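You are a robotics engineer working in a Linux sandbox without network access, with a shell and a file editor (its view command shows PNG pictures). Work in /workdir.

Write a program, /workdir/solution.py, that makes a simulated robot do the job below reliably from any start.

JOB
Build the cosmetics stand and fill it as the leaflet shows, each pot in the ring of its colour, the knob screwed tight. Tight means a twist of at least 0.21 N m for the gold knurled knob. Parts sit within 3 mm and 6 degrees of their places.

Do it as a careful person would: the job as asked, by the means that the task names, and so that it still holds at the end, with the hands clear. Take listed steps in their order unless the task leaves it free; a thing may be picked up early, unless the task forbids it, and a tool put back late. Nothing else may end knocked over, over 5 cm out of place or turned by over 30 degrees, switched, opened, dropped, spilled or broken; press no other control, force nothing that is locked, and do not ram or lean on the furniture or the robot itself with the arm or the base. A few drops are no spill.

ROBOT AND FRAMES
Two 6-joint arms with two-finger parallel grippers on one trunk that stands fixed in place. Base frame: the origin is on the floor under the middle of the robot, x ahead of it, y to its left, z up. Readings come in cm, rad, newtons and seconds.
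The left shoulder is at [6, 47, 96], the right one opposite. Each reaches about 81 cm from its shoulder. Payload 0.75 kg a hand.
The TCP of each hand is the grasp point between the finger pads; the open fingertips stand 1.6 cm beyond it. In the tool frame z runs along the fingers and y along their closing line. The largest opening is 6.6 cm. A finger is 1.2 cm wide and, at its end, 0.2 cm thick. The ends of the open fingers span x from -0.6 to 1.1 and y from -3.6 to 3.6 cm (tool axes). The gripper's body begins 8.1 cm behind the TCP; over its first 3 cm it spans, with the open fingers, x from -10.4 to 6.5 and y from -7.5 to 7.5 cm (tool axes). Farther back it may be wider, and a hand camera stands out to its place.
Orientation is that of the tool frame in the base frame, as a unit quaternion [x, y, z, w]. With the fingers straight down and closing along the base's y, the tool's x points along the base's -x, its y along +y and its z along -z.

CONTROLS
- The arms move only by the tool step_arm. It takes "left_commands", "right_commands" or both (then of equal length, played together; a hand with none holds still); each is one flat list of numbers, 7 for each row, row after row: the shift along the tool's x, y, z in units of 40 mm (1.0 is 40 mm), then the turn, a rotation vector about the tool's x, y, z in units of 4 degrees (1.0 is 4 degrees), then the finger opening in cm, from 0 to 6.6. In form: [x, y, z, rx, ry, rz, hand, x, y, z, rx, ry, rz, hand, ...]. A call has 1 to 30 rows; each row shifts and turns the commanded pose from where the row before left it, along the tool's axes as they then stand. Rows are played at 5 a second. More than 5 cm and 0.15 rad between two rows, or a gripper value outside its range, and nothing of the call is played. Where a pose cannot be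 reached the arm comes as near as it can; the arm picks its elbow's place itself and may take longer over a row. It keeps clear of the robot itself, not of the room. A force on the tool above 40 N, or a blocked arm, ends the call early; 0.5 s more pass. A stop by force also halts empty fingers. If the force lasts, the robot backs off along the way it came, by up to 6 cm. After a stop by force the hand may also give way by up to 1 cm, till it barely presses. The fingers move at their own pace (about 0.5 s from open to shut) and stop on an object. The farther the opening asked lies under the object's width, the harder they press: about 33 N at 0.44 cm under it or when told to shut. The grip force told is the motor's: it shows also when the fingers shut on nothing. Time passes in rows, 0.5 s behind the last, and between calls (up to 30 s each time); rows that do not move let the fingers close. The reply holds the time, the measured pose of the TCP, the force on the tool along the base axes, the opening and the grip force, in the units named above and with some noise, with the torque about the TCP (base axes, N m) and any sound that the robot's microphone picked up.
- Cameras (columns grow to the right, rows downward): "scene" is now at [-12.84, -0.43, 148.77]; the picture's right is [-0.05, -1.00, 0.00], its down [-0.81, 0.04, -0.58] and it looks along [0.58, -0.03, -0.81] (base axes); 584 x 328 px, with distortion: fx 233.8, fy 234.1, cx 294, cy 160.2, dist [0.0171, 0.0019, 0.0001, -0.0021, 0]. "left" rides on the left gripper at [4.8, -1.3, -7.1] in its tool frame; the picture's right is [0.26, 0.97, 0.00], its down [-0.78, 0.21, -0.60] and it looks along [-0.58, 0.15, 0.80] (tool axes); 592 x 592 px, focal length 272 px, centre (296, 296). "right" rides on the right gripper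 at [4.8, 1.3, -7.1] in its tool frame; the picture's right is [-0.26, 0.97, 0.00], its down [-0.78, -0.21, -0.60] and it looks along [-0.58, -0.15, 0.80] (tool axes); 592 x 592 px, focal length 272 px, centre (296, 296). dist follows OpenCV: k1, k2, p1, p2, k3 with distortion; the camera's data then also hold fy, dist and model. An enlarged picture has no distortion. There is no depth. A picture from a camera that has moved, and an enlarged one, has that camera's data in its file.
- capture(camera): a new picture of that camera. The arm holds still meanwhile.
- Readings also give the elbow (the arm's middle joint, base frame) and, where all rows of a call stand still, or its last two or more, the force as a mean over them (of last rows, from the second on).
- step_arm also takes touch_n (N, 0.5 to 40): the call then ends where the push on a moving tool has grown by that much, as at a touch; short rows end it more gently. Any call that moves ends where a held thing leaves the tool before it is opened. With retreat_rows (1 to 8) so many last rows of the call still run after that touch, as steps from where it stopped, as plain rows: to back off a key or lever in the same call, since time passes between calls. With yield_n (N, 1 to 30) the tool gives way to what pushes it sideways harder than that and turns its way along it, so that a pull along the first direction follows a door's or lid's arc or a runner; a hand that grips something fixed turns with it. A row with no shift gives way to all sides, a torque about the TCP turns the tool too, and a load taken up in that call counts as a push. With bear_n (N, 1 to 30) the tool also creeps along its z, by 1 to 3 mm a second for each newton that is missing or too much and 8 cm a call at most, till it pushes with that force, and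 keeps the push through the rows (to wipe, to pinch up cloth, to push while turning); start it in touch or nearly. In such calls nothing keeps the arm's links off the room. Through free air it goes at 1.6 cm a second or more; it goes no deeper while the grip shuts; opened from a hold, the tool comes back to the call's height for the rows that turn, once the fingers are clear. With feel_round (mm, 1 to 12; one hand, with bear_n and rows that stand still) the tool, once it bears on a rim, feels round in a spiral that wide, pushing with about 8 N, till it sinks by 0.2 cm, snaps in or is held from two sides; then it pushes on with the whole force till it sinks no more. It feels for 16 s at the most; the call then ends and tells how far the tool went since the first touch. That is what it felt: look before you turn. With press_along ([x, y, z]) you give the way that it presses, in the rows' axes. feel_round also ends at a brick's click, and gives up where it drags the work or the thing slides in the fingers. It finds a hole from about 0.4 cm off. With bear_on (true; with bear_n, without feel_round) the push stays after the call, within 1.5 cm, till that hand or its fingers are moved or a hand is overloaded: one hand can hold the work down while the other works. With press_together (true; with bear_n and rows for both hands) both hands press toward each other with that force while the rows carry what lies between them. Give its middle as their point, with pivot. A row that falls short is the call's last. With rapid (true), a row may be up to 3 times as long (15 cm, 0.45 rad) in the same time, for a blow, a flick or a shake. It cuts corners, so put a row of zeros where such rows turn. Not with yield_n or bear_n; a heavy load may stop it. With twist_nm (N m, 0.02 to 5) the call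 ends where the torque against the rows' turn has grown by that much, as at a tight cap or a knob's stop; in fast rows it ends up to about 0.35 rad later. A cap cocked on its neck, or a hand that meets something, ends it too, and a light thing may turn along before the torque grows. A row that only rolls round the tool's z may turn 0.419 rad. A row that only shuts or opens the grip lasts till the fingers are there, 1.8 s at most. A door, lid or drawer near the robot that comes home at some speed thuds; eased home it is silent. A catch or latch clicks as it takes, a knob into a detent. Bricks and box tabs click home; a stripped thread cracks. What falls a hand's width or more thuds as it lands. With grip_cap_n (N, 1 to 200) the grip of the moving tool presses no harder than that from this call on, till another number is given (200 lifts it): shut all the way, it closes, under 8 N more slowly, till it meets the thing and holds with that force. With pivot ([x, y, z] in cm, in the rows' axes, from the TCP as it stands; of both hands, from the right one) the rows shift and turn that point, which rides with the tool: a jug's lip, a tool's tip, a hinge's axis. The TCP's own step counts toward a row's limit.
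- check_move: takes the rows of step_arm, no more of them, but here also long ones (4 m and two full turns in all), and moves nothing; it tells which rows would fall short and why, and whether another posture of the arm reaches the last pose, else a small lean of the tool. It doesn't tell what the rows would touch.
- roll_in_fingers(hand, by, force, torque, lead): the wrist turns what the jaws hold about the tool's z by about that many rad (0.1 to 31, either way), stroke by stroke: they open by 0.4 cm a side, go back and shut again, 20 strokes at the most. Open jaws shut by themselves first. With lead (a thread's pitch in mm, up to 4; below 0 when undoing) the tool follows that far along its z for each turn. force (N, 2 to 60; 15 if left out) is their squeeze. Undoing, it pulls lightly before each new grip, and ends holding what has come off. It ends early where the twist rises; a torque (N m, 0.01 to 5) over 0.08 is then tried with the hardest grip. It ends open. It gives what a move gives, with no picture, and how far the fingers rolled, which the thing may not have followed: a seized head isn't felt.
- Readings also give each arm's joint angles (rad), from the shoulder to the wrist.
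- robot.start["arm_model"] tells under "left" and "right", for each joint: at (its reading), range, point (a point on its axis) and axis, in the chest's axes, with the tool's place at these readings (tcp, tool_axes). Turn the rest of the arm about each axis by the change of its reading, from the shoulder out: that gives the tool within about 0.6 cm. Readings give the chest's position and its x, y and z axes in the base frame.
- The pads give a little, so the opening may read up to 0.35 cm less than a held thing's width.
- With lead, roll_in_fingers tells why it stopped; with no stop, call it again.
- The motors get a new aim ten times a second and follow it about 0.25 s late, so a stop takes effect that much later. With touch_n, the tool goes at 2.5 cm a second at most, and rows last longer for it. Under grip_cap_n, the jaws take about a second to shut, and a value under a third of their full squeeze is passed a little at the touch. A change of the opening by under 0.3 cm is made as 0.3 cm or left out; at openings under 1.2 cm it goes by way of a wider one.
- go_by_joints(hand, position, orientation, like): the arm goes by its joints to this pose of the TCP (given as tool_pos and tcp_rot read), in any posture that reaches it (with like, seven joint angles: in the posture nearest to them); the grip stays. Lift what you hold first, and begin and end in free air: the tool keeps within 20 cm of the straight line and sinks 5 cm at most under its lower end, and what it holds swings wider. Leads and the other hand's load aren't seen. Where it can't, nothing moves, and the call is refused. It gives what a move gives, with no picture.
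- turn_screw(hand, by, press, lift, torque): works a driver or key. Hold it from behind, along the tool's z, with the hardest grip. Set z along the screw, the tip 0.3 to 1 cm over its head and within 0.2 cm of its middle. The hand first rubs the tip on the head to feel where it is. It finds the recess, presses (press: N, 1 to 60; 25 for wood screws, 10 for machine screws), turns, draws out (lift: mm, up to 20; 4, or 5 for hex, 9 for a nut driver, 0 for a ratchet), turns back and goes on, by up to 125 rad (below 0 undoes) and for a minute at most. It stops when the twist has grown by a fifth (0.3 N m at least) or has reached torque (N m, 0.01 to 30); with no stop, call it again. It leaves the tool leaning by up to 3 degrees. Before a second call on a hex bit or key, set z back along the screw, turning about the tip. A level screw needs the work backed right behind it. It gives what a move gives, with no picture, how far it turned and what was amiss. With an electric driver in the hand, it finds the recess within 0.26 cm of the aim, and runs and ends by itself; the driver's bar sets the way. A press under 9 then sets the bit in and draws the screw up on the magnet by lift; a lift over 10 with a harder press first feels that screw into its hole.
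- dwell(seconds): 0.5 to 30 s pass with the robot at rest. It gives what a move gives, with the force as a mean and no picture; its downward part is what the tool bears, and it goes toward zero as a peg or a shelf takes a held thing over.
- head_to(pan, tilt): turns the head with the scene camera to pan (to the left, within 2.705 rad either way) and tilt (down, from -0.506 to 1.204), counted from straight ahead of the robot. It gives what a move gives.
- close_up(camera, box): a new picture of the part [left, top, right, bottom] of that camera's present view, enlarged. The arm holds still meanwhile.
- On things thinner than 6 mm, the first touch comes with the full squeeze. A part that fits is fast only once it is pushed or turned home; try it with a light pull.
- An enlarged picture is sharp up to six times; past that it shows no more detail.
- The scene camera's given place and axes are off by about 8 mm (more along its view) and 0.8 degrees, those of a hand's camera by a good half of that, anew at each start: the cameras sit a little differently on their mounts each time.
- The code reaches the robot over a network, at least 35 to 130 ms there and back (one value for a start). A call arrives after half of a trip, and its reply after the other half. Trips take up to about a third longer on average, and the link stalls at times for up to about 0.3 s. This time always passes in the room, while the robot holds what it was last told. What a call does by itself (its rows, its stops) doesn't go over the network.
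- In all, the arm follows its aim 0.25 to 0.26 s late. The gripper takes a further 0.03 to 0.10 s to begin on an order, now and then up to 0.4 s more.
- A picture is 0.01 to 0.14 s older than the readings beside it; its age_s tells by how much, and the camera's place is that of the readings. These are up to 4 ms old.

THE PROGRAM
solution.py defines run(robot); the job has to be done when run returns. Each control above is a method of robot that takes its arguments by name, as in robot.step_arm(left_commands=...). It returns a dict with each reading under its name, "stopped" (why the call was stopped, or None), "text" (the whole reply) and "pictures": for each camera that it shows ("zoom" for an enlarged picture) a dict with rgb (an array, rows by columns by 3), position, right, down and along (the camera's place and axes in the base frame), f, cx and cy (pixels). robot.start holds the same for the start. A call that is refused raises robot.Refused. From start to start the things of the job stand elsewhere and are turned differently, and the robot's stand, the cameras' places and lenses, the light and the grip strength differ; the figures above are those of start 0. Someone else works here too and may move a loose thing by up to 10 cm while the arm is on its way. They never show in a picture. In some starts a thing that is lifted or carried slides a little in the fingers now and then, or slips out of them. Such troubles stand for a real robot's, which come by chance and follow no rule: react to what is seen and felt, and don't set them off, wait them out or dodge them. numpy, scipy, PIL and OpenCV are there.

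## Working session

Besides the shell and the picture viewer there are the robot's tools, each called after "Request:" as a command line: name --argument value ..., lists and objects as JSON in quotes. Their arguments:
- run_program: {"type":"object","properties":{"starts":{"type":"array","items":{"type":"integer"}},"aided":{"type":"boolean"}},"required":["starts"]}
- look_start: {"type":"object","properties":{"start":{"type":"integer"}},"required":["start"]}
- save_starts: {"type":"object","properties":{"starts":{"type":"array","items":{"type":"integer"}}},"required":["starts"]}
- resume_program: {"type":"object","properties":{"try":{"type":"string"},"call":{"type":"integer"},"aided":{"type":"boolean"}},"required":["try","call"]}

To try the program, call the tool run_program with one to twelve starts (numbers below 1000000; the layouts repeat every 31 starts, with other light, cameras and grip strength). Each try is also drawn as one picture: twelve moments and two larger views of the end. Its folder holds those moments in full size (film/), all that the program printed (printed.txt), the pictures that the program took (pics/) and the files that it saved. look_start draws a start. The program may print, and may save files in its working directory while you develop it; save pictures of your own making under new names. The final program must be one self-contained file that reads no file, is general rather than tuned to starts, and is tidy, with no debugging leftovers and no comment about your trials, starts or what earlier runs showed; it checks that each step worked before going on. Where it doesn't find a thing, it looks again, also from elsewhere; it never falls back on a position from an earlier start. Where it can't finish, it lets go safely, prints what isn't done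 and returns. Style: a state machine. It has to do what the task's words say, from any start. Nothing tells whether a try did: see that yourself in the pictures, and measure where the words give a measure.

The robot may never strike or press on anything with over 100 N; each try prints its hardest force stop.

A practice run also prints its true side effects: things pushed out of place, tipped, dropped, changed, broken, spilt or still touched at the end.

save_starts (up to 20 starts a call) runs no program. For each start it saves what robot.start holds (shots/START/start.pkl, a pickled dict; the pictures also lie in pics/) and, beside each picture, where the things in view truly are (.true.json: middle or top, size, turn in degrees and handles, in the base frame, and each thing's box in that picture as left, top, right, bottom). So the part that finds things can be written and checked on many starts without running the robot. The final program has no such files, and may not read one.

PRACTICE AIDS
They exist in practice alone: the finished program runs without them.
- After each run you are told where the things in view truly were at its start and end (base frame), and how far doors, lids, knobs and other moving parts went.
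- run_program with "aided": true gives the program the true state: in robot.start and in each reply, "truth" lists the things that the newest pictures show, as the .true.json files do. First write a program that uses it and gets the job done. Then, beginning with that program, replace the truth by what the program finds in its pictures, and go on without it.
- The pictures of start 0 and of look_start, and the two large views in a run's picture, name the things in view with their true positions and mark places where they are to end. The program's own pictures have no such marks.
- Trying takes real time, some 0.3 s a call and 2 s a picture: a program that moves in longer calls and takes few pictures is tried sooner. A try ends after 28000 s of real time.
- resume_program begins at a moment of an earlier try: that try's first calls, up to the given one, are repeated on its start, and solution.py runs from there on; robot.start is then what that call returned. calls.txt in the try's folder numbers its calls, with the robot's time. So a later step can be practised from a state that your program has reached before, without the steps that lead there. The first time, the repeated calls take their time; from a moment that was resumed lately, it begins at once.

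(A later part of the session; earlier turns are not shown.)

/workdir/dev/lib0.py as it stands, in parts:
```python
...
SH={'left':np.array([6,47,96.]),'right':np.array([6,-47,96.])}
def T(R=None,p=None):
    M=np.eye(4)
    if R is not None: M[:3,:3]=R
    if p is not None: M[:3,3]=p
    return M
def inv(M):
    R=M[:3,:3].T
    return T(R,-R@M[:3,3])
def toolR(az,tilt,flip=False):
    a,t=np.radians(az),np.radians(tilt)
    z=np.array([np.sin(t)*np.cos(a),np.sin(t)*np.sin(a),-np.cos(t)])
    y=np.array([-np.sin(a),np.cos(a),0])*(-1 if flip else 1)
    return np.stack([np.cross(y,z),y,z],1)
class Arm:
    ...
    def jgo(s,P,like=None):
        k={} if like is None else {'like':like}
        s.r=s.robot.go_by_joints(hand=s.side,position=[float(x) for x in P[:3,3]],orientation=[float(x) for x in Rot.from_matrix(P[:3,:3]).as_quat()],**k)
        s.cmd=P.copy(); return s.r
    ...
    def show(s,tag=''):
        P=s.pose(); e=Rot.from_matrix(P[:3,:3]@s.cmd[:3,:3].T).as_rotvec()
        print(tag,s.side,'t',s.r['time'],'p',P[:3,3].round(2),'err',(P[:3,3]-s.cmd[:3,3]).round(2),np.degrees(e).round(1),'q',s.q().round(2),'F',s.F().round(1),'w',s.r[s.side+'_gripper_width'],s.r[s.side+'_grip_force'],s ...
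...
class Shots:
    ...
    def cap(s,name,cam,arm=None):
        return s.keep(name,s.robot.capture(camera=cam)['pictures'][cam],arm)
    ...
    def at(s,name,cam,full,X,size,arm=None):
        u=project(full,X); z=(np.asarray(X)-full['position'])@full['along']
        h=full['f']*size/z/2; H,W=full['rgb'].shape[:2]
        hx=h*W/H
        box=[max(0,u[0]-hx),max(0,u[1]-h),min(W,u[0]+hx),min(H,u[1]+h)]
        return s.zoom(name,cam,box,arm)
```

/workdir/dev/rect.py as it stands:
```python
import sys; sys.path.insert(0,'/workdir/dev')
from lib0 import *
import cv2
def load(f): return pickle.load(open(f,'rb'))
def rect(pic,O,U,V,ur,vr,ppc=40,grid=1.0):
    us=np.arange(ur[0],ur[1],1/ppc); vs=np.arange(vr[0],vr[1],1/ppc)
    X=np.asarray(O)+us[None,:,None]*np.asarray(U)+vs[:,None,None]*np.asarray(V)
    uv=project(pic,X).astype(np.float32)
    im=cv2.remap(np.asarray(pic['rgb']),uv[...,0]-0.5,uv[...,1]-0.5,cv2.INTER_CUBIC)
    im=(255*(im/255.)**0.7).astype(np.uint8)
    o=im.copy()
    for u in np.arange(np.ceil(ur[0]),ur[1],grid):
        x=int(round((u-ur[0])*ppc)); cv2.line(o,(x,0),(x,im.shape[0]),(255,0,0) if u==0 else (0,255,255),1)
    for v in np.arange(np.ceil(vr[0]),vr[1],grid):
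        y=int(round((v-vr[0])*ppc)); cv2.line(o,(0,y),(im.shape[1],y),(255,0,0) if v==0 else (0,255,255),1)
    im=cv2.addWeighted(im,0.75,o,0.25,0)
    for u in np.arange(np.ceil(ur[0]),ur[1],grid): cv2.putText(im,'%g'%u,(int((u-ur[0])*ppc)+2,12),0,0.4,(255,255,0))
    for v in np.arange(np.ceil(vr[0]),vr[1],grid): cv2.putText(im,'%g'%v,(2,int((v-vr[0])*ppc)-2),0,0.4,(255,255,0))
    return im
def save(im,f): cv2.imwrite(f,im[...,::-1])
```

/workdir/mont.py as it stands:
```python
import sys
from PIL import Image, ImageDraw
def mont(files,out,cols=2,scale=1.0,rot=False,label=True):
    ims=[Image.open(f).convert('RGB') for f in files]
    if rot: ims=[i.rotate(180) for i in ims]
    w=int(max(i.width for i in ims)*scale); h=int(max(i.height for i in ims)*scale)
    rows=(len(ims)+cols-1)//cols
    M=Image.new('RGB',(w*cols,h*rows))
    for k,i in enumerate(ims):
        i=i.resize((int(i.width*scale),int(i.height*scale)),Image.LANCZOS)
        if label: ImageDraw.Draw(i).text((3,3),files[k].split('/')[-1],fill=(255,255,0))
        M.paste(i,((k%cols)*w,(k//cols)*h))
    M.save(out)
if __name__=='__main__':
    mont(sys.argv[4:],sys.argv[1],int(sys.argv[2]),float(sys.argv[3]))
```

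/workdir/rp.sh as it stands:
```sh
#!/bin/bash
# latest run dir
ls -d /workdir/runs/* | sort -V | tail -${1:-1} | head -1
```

View /workdir/v/a.png

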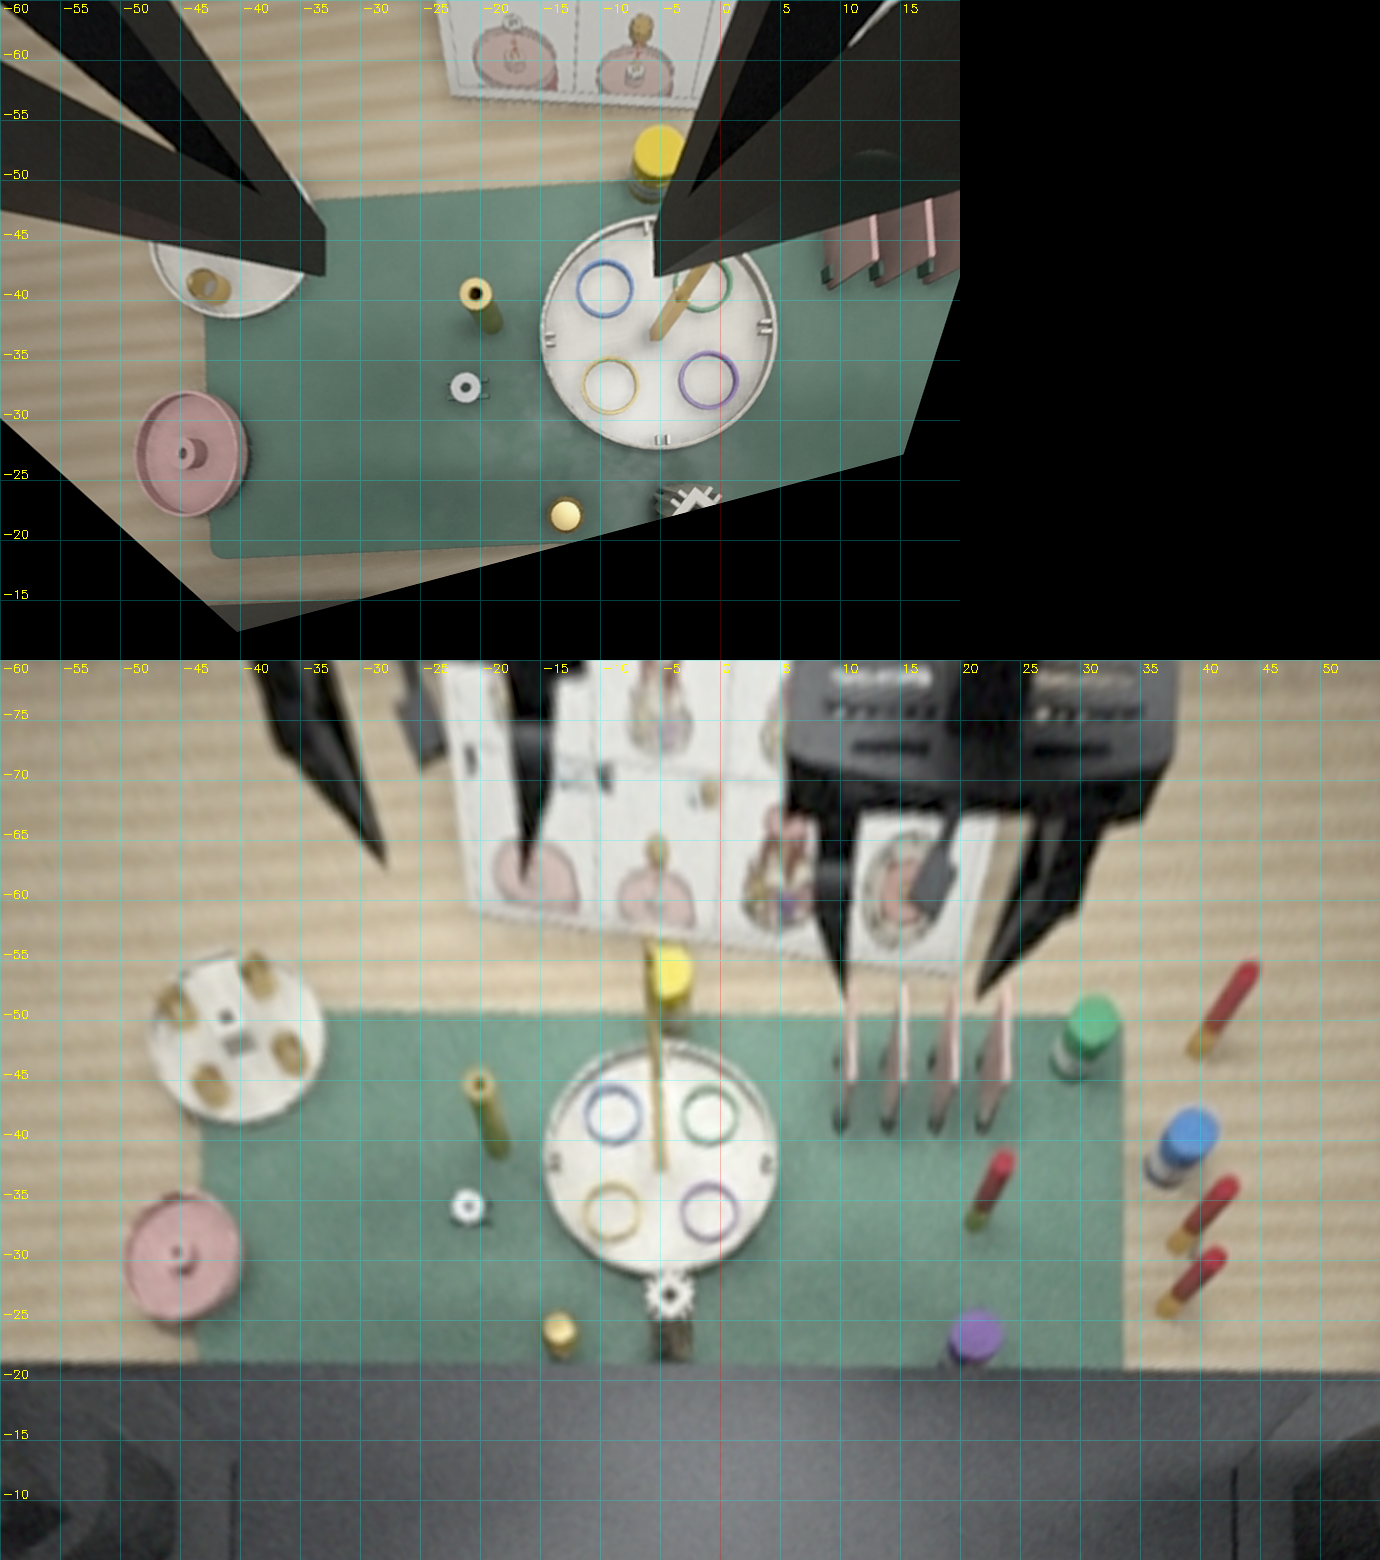

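View /workdir/v/b.png

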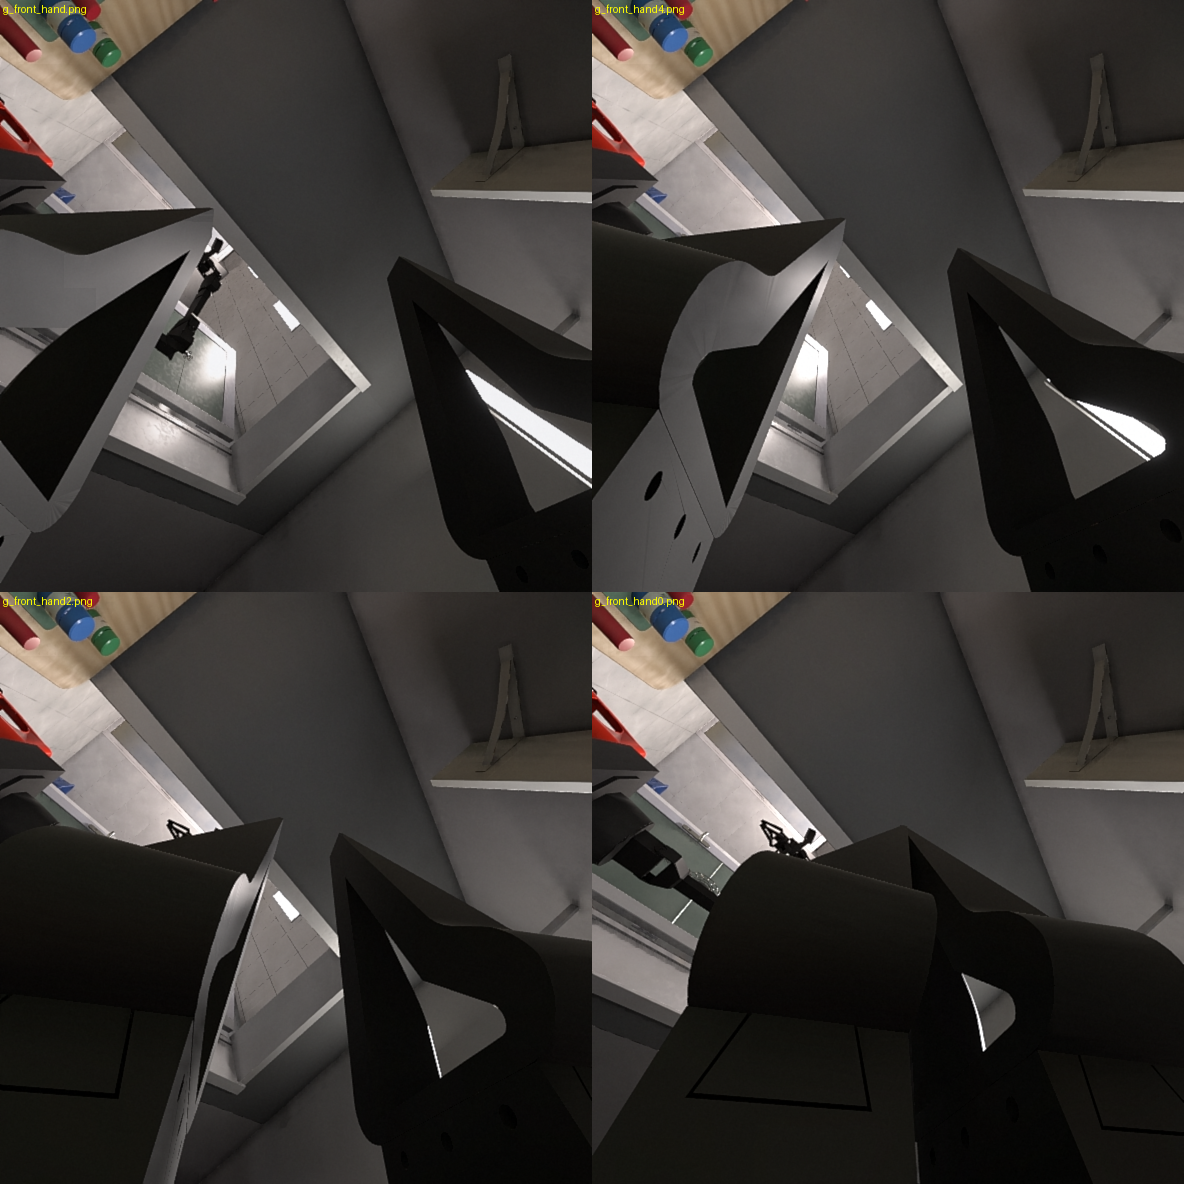

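View /workdir/v/c.png

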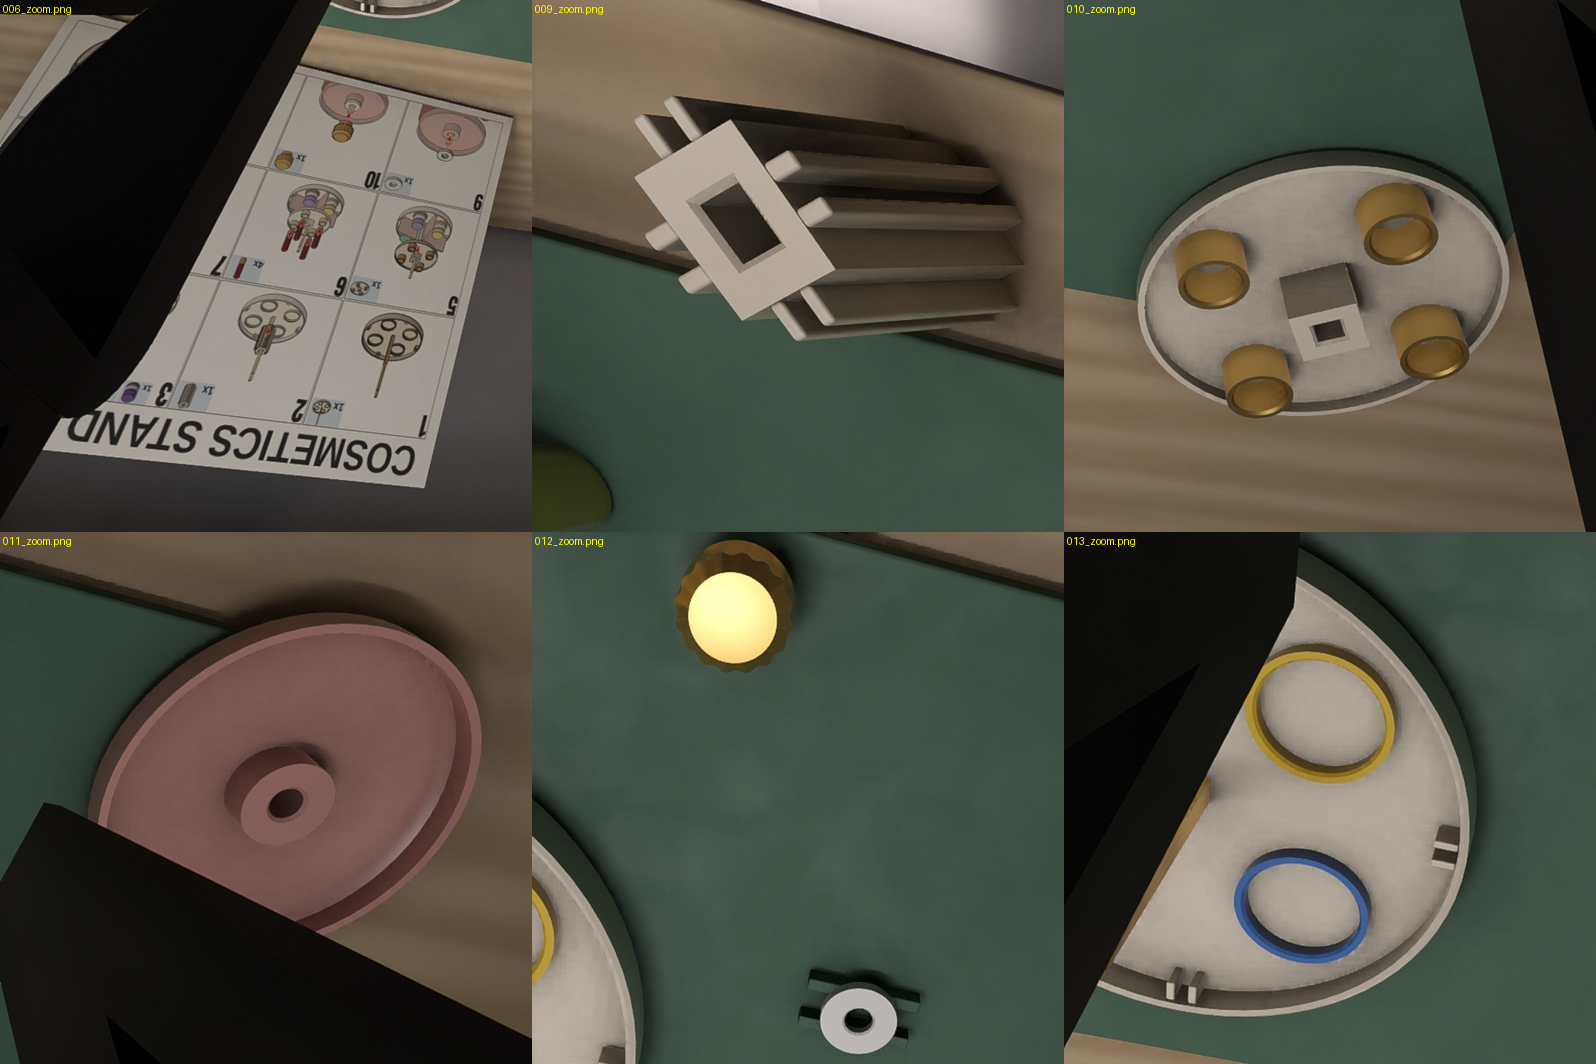

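```bash
cd /workdir; cat >> dev/lib0.py <<'E'

UP=np.hypot(30,6); UPA=np.arctan2(6,30); FORE=30.0; HANDL=19.97
SG={'left':np.array([-1,1,1,-1,1,-1.]),'right':np.ones(6)}
LO=np.array([-3.05,-1.81,0.04,-3.05,-1.83,-3.05]); HI=np.array([3.05,1.22,3.1,3.05,2.19,3.05])
def Rz(a): c,s=np.cos(a),np.sin(a); return np.array([[c,-s,0],[s,c,0],[0,0,1.]])
def Ry(a): c,s=np.cos(a),np.sin(a); return np.array([[c,0,s],[0,1,0],[-s,0,c]])
def fk(side,q):
    q=np.asarray(q)*SG[side]
    R1=Rz(q[0]); e=SH[side]+R1@Ry(q[1]+UPA)[:,2]*UP
    R3=R1@Ry(q[1]+q[2]); w=e+R3[:,2]*FORE
    R=R3@Rz(q[3])@Ry(q[4])@Rz(q[5])
    return T(R,w+R[:,2]*HANDL)
def ik(side,P):
    w=P[:3,3]-P[:3,2]*HANDL-SH[side]
    d=np.linalg.norm(w)
    if d>UP+FORE-0.6: return []
    a=np.arctan2(w[1],w[0]); r=np.hypot(w[0],w[1])
    bend=np.arccos((d*d-UP*UP-FORE*FORE)/(2*UP*FORE))
    up=np.arctan2(r,w[2])-np.arctan2(FORE*np.sin(bend),UP+FORE*np.cos(bend))
    q2=up-UPA; q3=bend+UPA
    W=(Rz(a)@Ry(q2+q3)).T@P[:3,:3]
    out=[]
    for s in (1,-1):
        q5=s*np.arccos(np.clip(W[2,2],-1,1)); q4=np.arctan2(s*W[1,2],s*W[0,2]); q6=np.arctan2(s*W[2,1],-s*W[2,0])
        q=np.array([a,q2,q3,q4,q5,q6])*SG[side]
        if np.all(q>LO) and np.all(q<HI): out.append(q)
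    return out
def q7(q): return [float(x) for x in (q[0],q[1],0,q[2],q[3],q[4],q[5])]
def jmove(A,P):
    sols=ik(A.side,P)
    if not sols: print('no ik',P[:3,3]); return False
    q=min(sols,key=lambda q:np.abs(q-A.q()).sum()+abs(q[3]))
    A.jgo(P,q7(q)); return True
E
python3 - <<'E'
import sys; sys.path.insert(0,'/workdir/dev')
from rect import *
for i in range(6):
  s=load(f'/workdir/shots/{i}/start.pkl')
  for side in SH:
    m=s['arm_model'][side]; q=np.array(m['at'])[[0,1,3,4,5,6]]
    P=fk(side,q); print((P[:3,3]-[0,0,96]-m['tcp']).round(2),np.abs(P[:3,:3].T-np.array(m['tool_axes'])).max().round(4),np.abs(ik(side,P)[0]-q).max().round(5), end=' ')
    pic=s['pictures'][side]; C=T(np.stack([pic['right'],pic['down'],pic['along']],1),pic['position']); print((inv(T(np.array(m['tool_axes']).T,np.array(m['tcp'])+s['chest position']))@C)[:3].T.round(3).tolist())
E
cat > solution.py <<'E'
import sys; sys.path.insert(0,'/workdir/dev')
from lib0 import *
CAM={'left':np.array([4.8,-1.3,-7.1]),'right':np.array([4.8,1.3,-7.1])}
def run(robot):
    L=Arm(robot,'left'); R=Arm(robot,'right'); S=Shots(robot)
    jmove(R,T(toolR(45,10),[35,-30,100]))
    def view(A,name,X,az,el,d,size,tilt=None,extra=()):
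        X=np.array(X,float); a,e=np.radians([az,el])
        C=X-d*np.array([np.cos(a)*np.cos(e),np.sin(a)*np.cos(e),-np.sin(e)])
        if tilt is None: tilt=max(0,80-el)
        Rm=toolR(az,tilt); p=C-Rm@CAM[A.side]
        if not ik(A.side,T(Rm,p)): print('skip',name); return
        up=A.cmd.copy(); up[2,3]=max(up[2,3],p[2],94 if 'post' not in name else 101); jmove(A,up)
        jmove(A,T(Rm,[p[0],p[1],up[2,3]])); jmove(A,T(Rm,p+[0,0,0.5])); A.show(name)
        f=S.cap(name+'_f',A.side,A)
        S.at(name,A.side,f,X,size,A)
        for i,(Y,sz) in enumerate(extra):
            try: S.at(name+'_%d'%i,A.side,f,Y,sz,A)
            except robot.Refused: print('off',name,i)
    view(L,'wash90',[33.5,21,76],-60,88,16,6)
    view(L,'wash35',[33.5,21,76],-90,30,16,6)
    view(L,'wash36',[33.5,21,76],0,45,16,6)
    view(L,'knob90',[23,13.3,77],-70,88,16,6)
    view(L,'knob35',[23,13.3,76.5],-80,28,16,6)
    view(L,'dish90',[29.5,44.5,76.5],-10,88,16,13,extra=[([29.5,44.5,76.5],5)])
    view(L,'dish35',[29.5,44.5,76],-90,30,20,13,extra=[([29.5,44.5,76.5],5)])
    view(L,'tray90',[48.8,41.3,77.5],-10,88,17,17,extra=[([48.8,41.3,77.5],5)])
    view(L,'tray35',[48.8,41.3,76],-10,35,22,17,extra=[([48.8,41.3,77],7)])
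    view(L,'spac90',[40.2,19.6,81.6],-60,88,14,4.5)
    view(L,'spac35',[40.2,19.6,78.5],-75,28,18,9)
    view(L,'col90',[23.8,4.8,82],-75,88,14,7)
    view(L,'col35',[23.8,4.8,79],-80,35,18,10)
    view(L,'post1',[38,5.8,85],-60,35,30,30,extra=[([38,5.8,94.5],6),([38,5.8,85.5],6),([38,5.8,77],9),([38,14,76],6),([34,10,76],8)])
    view(L,'post2',[38,5.8,76],-50,80,33,26,tilt=5,extra=[([38,5.8,95.6],4),([38,14.5,76],6),([29.3,5.8,76],6),([34,9.8,76],8)])
    jmove(L,T(toolR(-50,20),[30,20,104]))
    view(L,'ring',[35,11,76],-60,60,17,14,tilt=25,extra=[([38,14.5,76],5),([29.3,5.8,76],5),([34,9.8,76],8),([38,5.8,77],5)])
    jmove(L,T(toolR(-50,20),[30,30,100]))
    view(R,'pot90',[39.6,-37.2,78],0,88,17,7)
    view(R,'pot35',[47.8,-28.8,77],20,35,18,8)
    view(R,'lip35',[34.1,-20.6,78.6],60,30,18,10)
    view(R,'div90',[45,-17.2,81],30,88,16,12,extra=[([45,-17.2,81],5)])
    view(R,'div35',[45,-21.2,78],70,35,19,12,extra=[([41.5,-21.2,76],5)])
    view(R,'div36',[43,-19.2,77],10,45,19,12,extra=[([41.5,-21.2,76],5)])
E
```

```text
[ 0.02 -0.04 -0.02] 0.0009 0.0 [[0.256, 0.967, -0.0], [-0.777, 0.205, -0.595], [-0.576, 0.153, 0.803], [4.768, -1.291, -7.144]]
[ 0.01 -0.03  0.  ] 0.0009 0.0 [[-0.257, 0.966, 0.0], [-0.776, -0.206, -0.596], [-0.576, -0.153, 0.803], [4.824, 1.26, -7.086]]
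[ 0.02 -0.03 -0.01] 0.001 0.0 [[0.255, 0.967, 0.001], [-0.776, 0.205, -0.596], [-0.577, 0.151, 0.803], [4.853, -1.324, -7.169]]
[0.01 0.03 0.  ] 0.0009 0.0 [[-0.257, 0.966, 0.001], [-0.776, -0.205, -0.597], [-0.577, -0.155, 0.802], [4.868, 1.277, -7.081]]
[ 0.02 -0.03 -0.01] 0.0009 0.0 [[0.256, 0.967, -0.001], [-0.776, 0.205, -0.596], [-0.576, 0.154, 0.803], [4.771, -1.295, -7.169]]
[ 0.03  0.02 -0.01] 0.0009 0.0 [[-0.256, 0.967, -0.001], [-0.776, -0.206, -0.596], [-0.576, -0.152, 0.803], [4.802, 1.263, -7.069]]
[ 0.02 -0.03 -0.01] 0.0009 0.0 [[0.257, 0.966, -0.001], [-0.776, 0.206, -0.597], [-0.576, 0.154, 0.803], [4.825, -1.258, -7.161]]
[ 0.01  0.04 -0.01] 0.0008 0.0 [[-0.255, 0.967, -0.0], [-0.776, -0.205, -0.596], [-0.577, -0.152, 0.803], [4.765, 1.282, -7.127]]
[ 0.01 -0.04  0.  ] 0.0008 0.0 [[0.256, 0.967, -0.0], [-0.775, 0.205, -0.598], [-0.578, 0.154, 0.802], [4.806, -1.263, -7.149]]
[ 0.02  0.03 -0.01] 0.0009 0.0 [[-0.256, 0.967, -0.001], [-0.775, -0.205, -0.597], [-0.578, -0.152, 0.802], [4.816, 1.25, -7.088]]
[ 0.02 -0.03 -0.  ] 0.0008 0.0 [[0.256, 0.967, -0.001], [-0.775, 0.205, -0.597], [-0.577, 0.154, 0.802], [4.78, -1.261, -7.135]]
[0.02 0.03 0.  ] 0.0008 0.0 [[-0.255, 0.967, -0.001], [-0.775, -0.205, -0.597], [-0.577, -0.152, 0.802], [4.763, 1.261, -7.073]]
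```

Request:
run_program --starts '[3]'

```text
start 3: the program ran to its end; ended at 120 s after 133 calls; force stops 0; side effects: none; picture: runs/006_start3/film.png
truly, at the start (base frame, cm): cream stand foot middle [38.0, 5.8, 85.3], turned -90.0 degrees; grooved cream column middle [23.8, 4.8, 78.5], turned 49.0 degrees; small green pot middle [47.8, -28.8, 77.1], turned -162.0 degrees; pink divider middle [45.0, -9.2, 78.0], turned 0.0 degrees; red lipstick middle [27.5, -37.1, 77.6], turned 8.0 degrees; small blue pot middle [39.6, -37.2, 76.1], turned -156.0 degrees; pink divider middle [45.0, -13.2, 78.0], turned 0.0 degrees; red lipstick middle [33.0, -38.1, 77.6], turned 129.0 degrees; small yellow pot middle [51.5, 5.3, 77.1], turned 155.0 degrees; pink divider middle [45.0, -17.2, 78.0], turned 0.0 degrees; red lipstick middle [49.8, -39.7, 77.6], turned -65.0 degrees; small purple pot middle [22.4, -19.6, 77.1], turned -135.0 degrees; pink divider middle [45.0, -21.2, 78.0], turned 0.0 degrees; red lipstick middle [34.1, -20.6, 78.6], turned 32.0 degrees; cream lipstick tray middle [48.8, 41.3, 76.3], turned -67.0 degrees; gold spacer middle [40.2, 19.6, 78.3], turned -124.0 degrees
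truly, at the end (base frame, cm): cream stand foot middle [38.0, 5.8, 85.3], turned -90.0 degrees; grooved cream column middle [23.8, 4.8, 78.5], turned 49.0 degrees; small green pot middle [47.8, -28.8, 77.1], turned -162.0 degrees; pink divider middle [45.0, -9.2, 78.0], turned 0.0 degrees; red lipstick middle [27.5, -37.1, 77.6], turned 8.0 degrees; small blue pot middle [39.6, -37.2, 76.1], turned -156.0 degrees; pink divider middle [45.0, -13.2, 78.0], turned 0.0 degrees; red lipstick middle [33.0, -38.1, 77.6], turned 129.0 degrees; small yellow pot middle [51.5, 5.3, 77.1], turned 155.0 degrees; pink divider middle [45.0, -17.2, 78.0], turned 0.0 degrees; red lipstick middle [49.8, -39.7, 77.6], turned -65.0 degrees; small purple pot middle [22.4, -19.6, 77.1], turned -135.0 degrees; pink divider middle [45.0, -21.2, 78.0], turned 0.0 degrees; red lipstick middle [34.1, -20.6, 78.6], turned 32.0 degrees; cream lipstick tray middle [48.8, 41.3, 76.3], turned -67.0 degrees; gold spacer middle [40.2, 19.6, 78.3], turned -124.0 degrees
 p [30.82 51.57 93.6 ] err [ 0.02 -1.73  7.99] [ 0.6  0.4 -3.9] q [-0.65  0.11  2.13  0.61  1.56 -2.51] F [ 0.4 -0.5 -3.8] w 6.59 0.1 stopped (left hand): the arm was blocked; the commanded pose is now the measured one
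tray90 left t 43.6 p [52.58 41.97 87.24] err [-0.59  0.12 -0.65] [-0.   1.3 -0.1] q [ 0.11  0.51  1.47  0.    1.18 -0.07] F [-12.5   1.7   0.6] w 6.59 0.0 
tray35 left t 49.6 p [39.58 44.29 87.44] err [ 0.02  0.04 -0.05] [0.3 0.4 0.3] q [ 0.02 -0.1   2.65 -0.54 -0.2   0.42] F [ 1.5 -0.9  4.2] w 6.59 0.0 
spac90 left t 55.6 p [43.44 16.58 88.74] err [-0.04  0.06 -0.25] [ 0.1  0.7 -0. ] q [ 0.68  0.53  1.39  0.    1.24 -0.37] F [ 1.  -1.2  4.6] w 6.59 0.0 
spac35 left t 60.1 p [39.48 26.91 86.79] err [-0.08 -0.12 -0.07] [ 0.2  0.1 -0.6] q [ 0.16  0.24  2.3   1.44  0.81 -2.33] F [ 1.9 -1.5  4.3] w 6.59 0.1 
col90 left t 64.7 p [26.15  1.06 89.1 ] err [-0.02  0.09 -0.29] [0.3 0.4 0.1] q [ 1.16  0.59  1.27  0.    1.29 -0.15] F [ 1.9 -1.4  4.2] w 6.59 0.2 
col35 left t 69.6 p [23.88 11.24 88.09] err [-0.1  -0.02 -0.11] [-0.1  0.1 -0.5] q [ 0.95  0.07  2.4   1.73  0.32 -2.06] F [ 0.7 -1.6  3. ] w 6.59 0.0 
post1 left t 73.9 p [ 30.99  20.38 100.42] err [-0.06 -0.06 -0.66] [ 0.7  0.8 -0.1] q [ 0.68 -0.34  2.31  0.55  0.51 -0.76] F [ 6.9 -6.1 -0.8] w 6.59 0.0 
post2 left t 79.5 p [ 38.67   7.07 101.53] err [-0.11  0.18 -0.81] [ 0.8  1.  -0.3] q [0.88 0.53 0.95 0.   1.59 0.  ] F [-11.4  12.6  -6.1] w 6.59 0.1 
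ring left t 86.0 p [35.41 12.6  86.65] err [-0.14 -0.05 -0.17] [ 0.2  0.4 -0.4] q [ 0.82  0.26  1.98  0.21  0.49 -0.4 ] F [ 1.  -1.6  4.5] w 6.59 0.1 
pot90 right t 92.0 p [ 43.74 -38.5   88.29] err [-0.07  0.   -0.1 ] [0.  0.5 0.1] q [0.22 0.25 1.86 0.   1.04 0.22] F [1.1 0.7 4.5] w 6.59 0.0 
pot35 right t 96.8 p [ 42.22 -32.18  86.09] err [-0.08  0.01 -0.11] [-0.3  0.4  0.4] q [ 0.41  0.09  2.47  0.2  -0.19 -0.16] F [ 2.6 -1.2  4. ] w 6.59 0.1 
lip35 right t 102.6 p [ 31.77 -27.37  87.13] err [ 0.08 -0.   -0.08] [-0.4  0.1  0.3] q [ 0.34 -0.04  2.67 -1.22 -0.56  0.65] F [2.4 0.4 4.3] w 6.59 0.0 
div90 right t 108.5 p [ 49.2  -16.25  90.  ] err [-0.12 -0.04 -0.39] [-0.3  0.4 -0.1] q [0.62 0.69 1.06 0.   1.4  0.1 ] F [2.1 1.5 3.2] w 6.59 0.1 
div35 right t 113.3 p [ 43.67 -28.34  87.68] err [-0.11  0.02 -0.09] [-0.4  0.4  0.6] q [ 0.16  0.24  2.14  1.19  0.72 -1.99] F [2.3 0.3 4.8] w 6.59 0.0 
div36 right t 119.1 p [ 37.91 -21.57  87.76] err [ 0.03 -0.15 -0.11] [-0.4  0.1 -0.6] q [ 0.85  0.13  2.21 -0.91  0.48  1.44] F [1.  1.2 4.2] w 6.59 0.0
```

```bash
cd /workdir; rm v/*; D=$(./rp.sh); cd $D; python3 /workdir/mont.py /workdir/v/a.png 4 0.72 $(ls wash90.png wash35.png wash36.png knob90.png knob35.png dish90.png dish90_0.png dish35.png tray90.png tray90_0.png tray35.png tray35_0.png spac90.png spac35.png col90.png col35.png);  python3 /workdir/mont.py /workdir/v/b.png 4 0.72 post1.png post1_[0-9].png post2.png post2_[0-9].png ring.png ring_[0-9].png; python3 /workdir/mont.py /workdir/v/c.png 3 0.8 $(ls pot90.png pot35.png lip35.png div90.png div90_0.png div35.png div35_0.png div36.png div36_0.png)
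```

```text
(no output)
```

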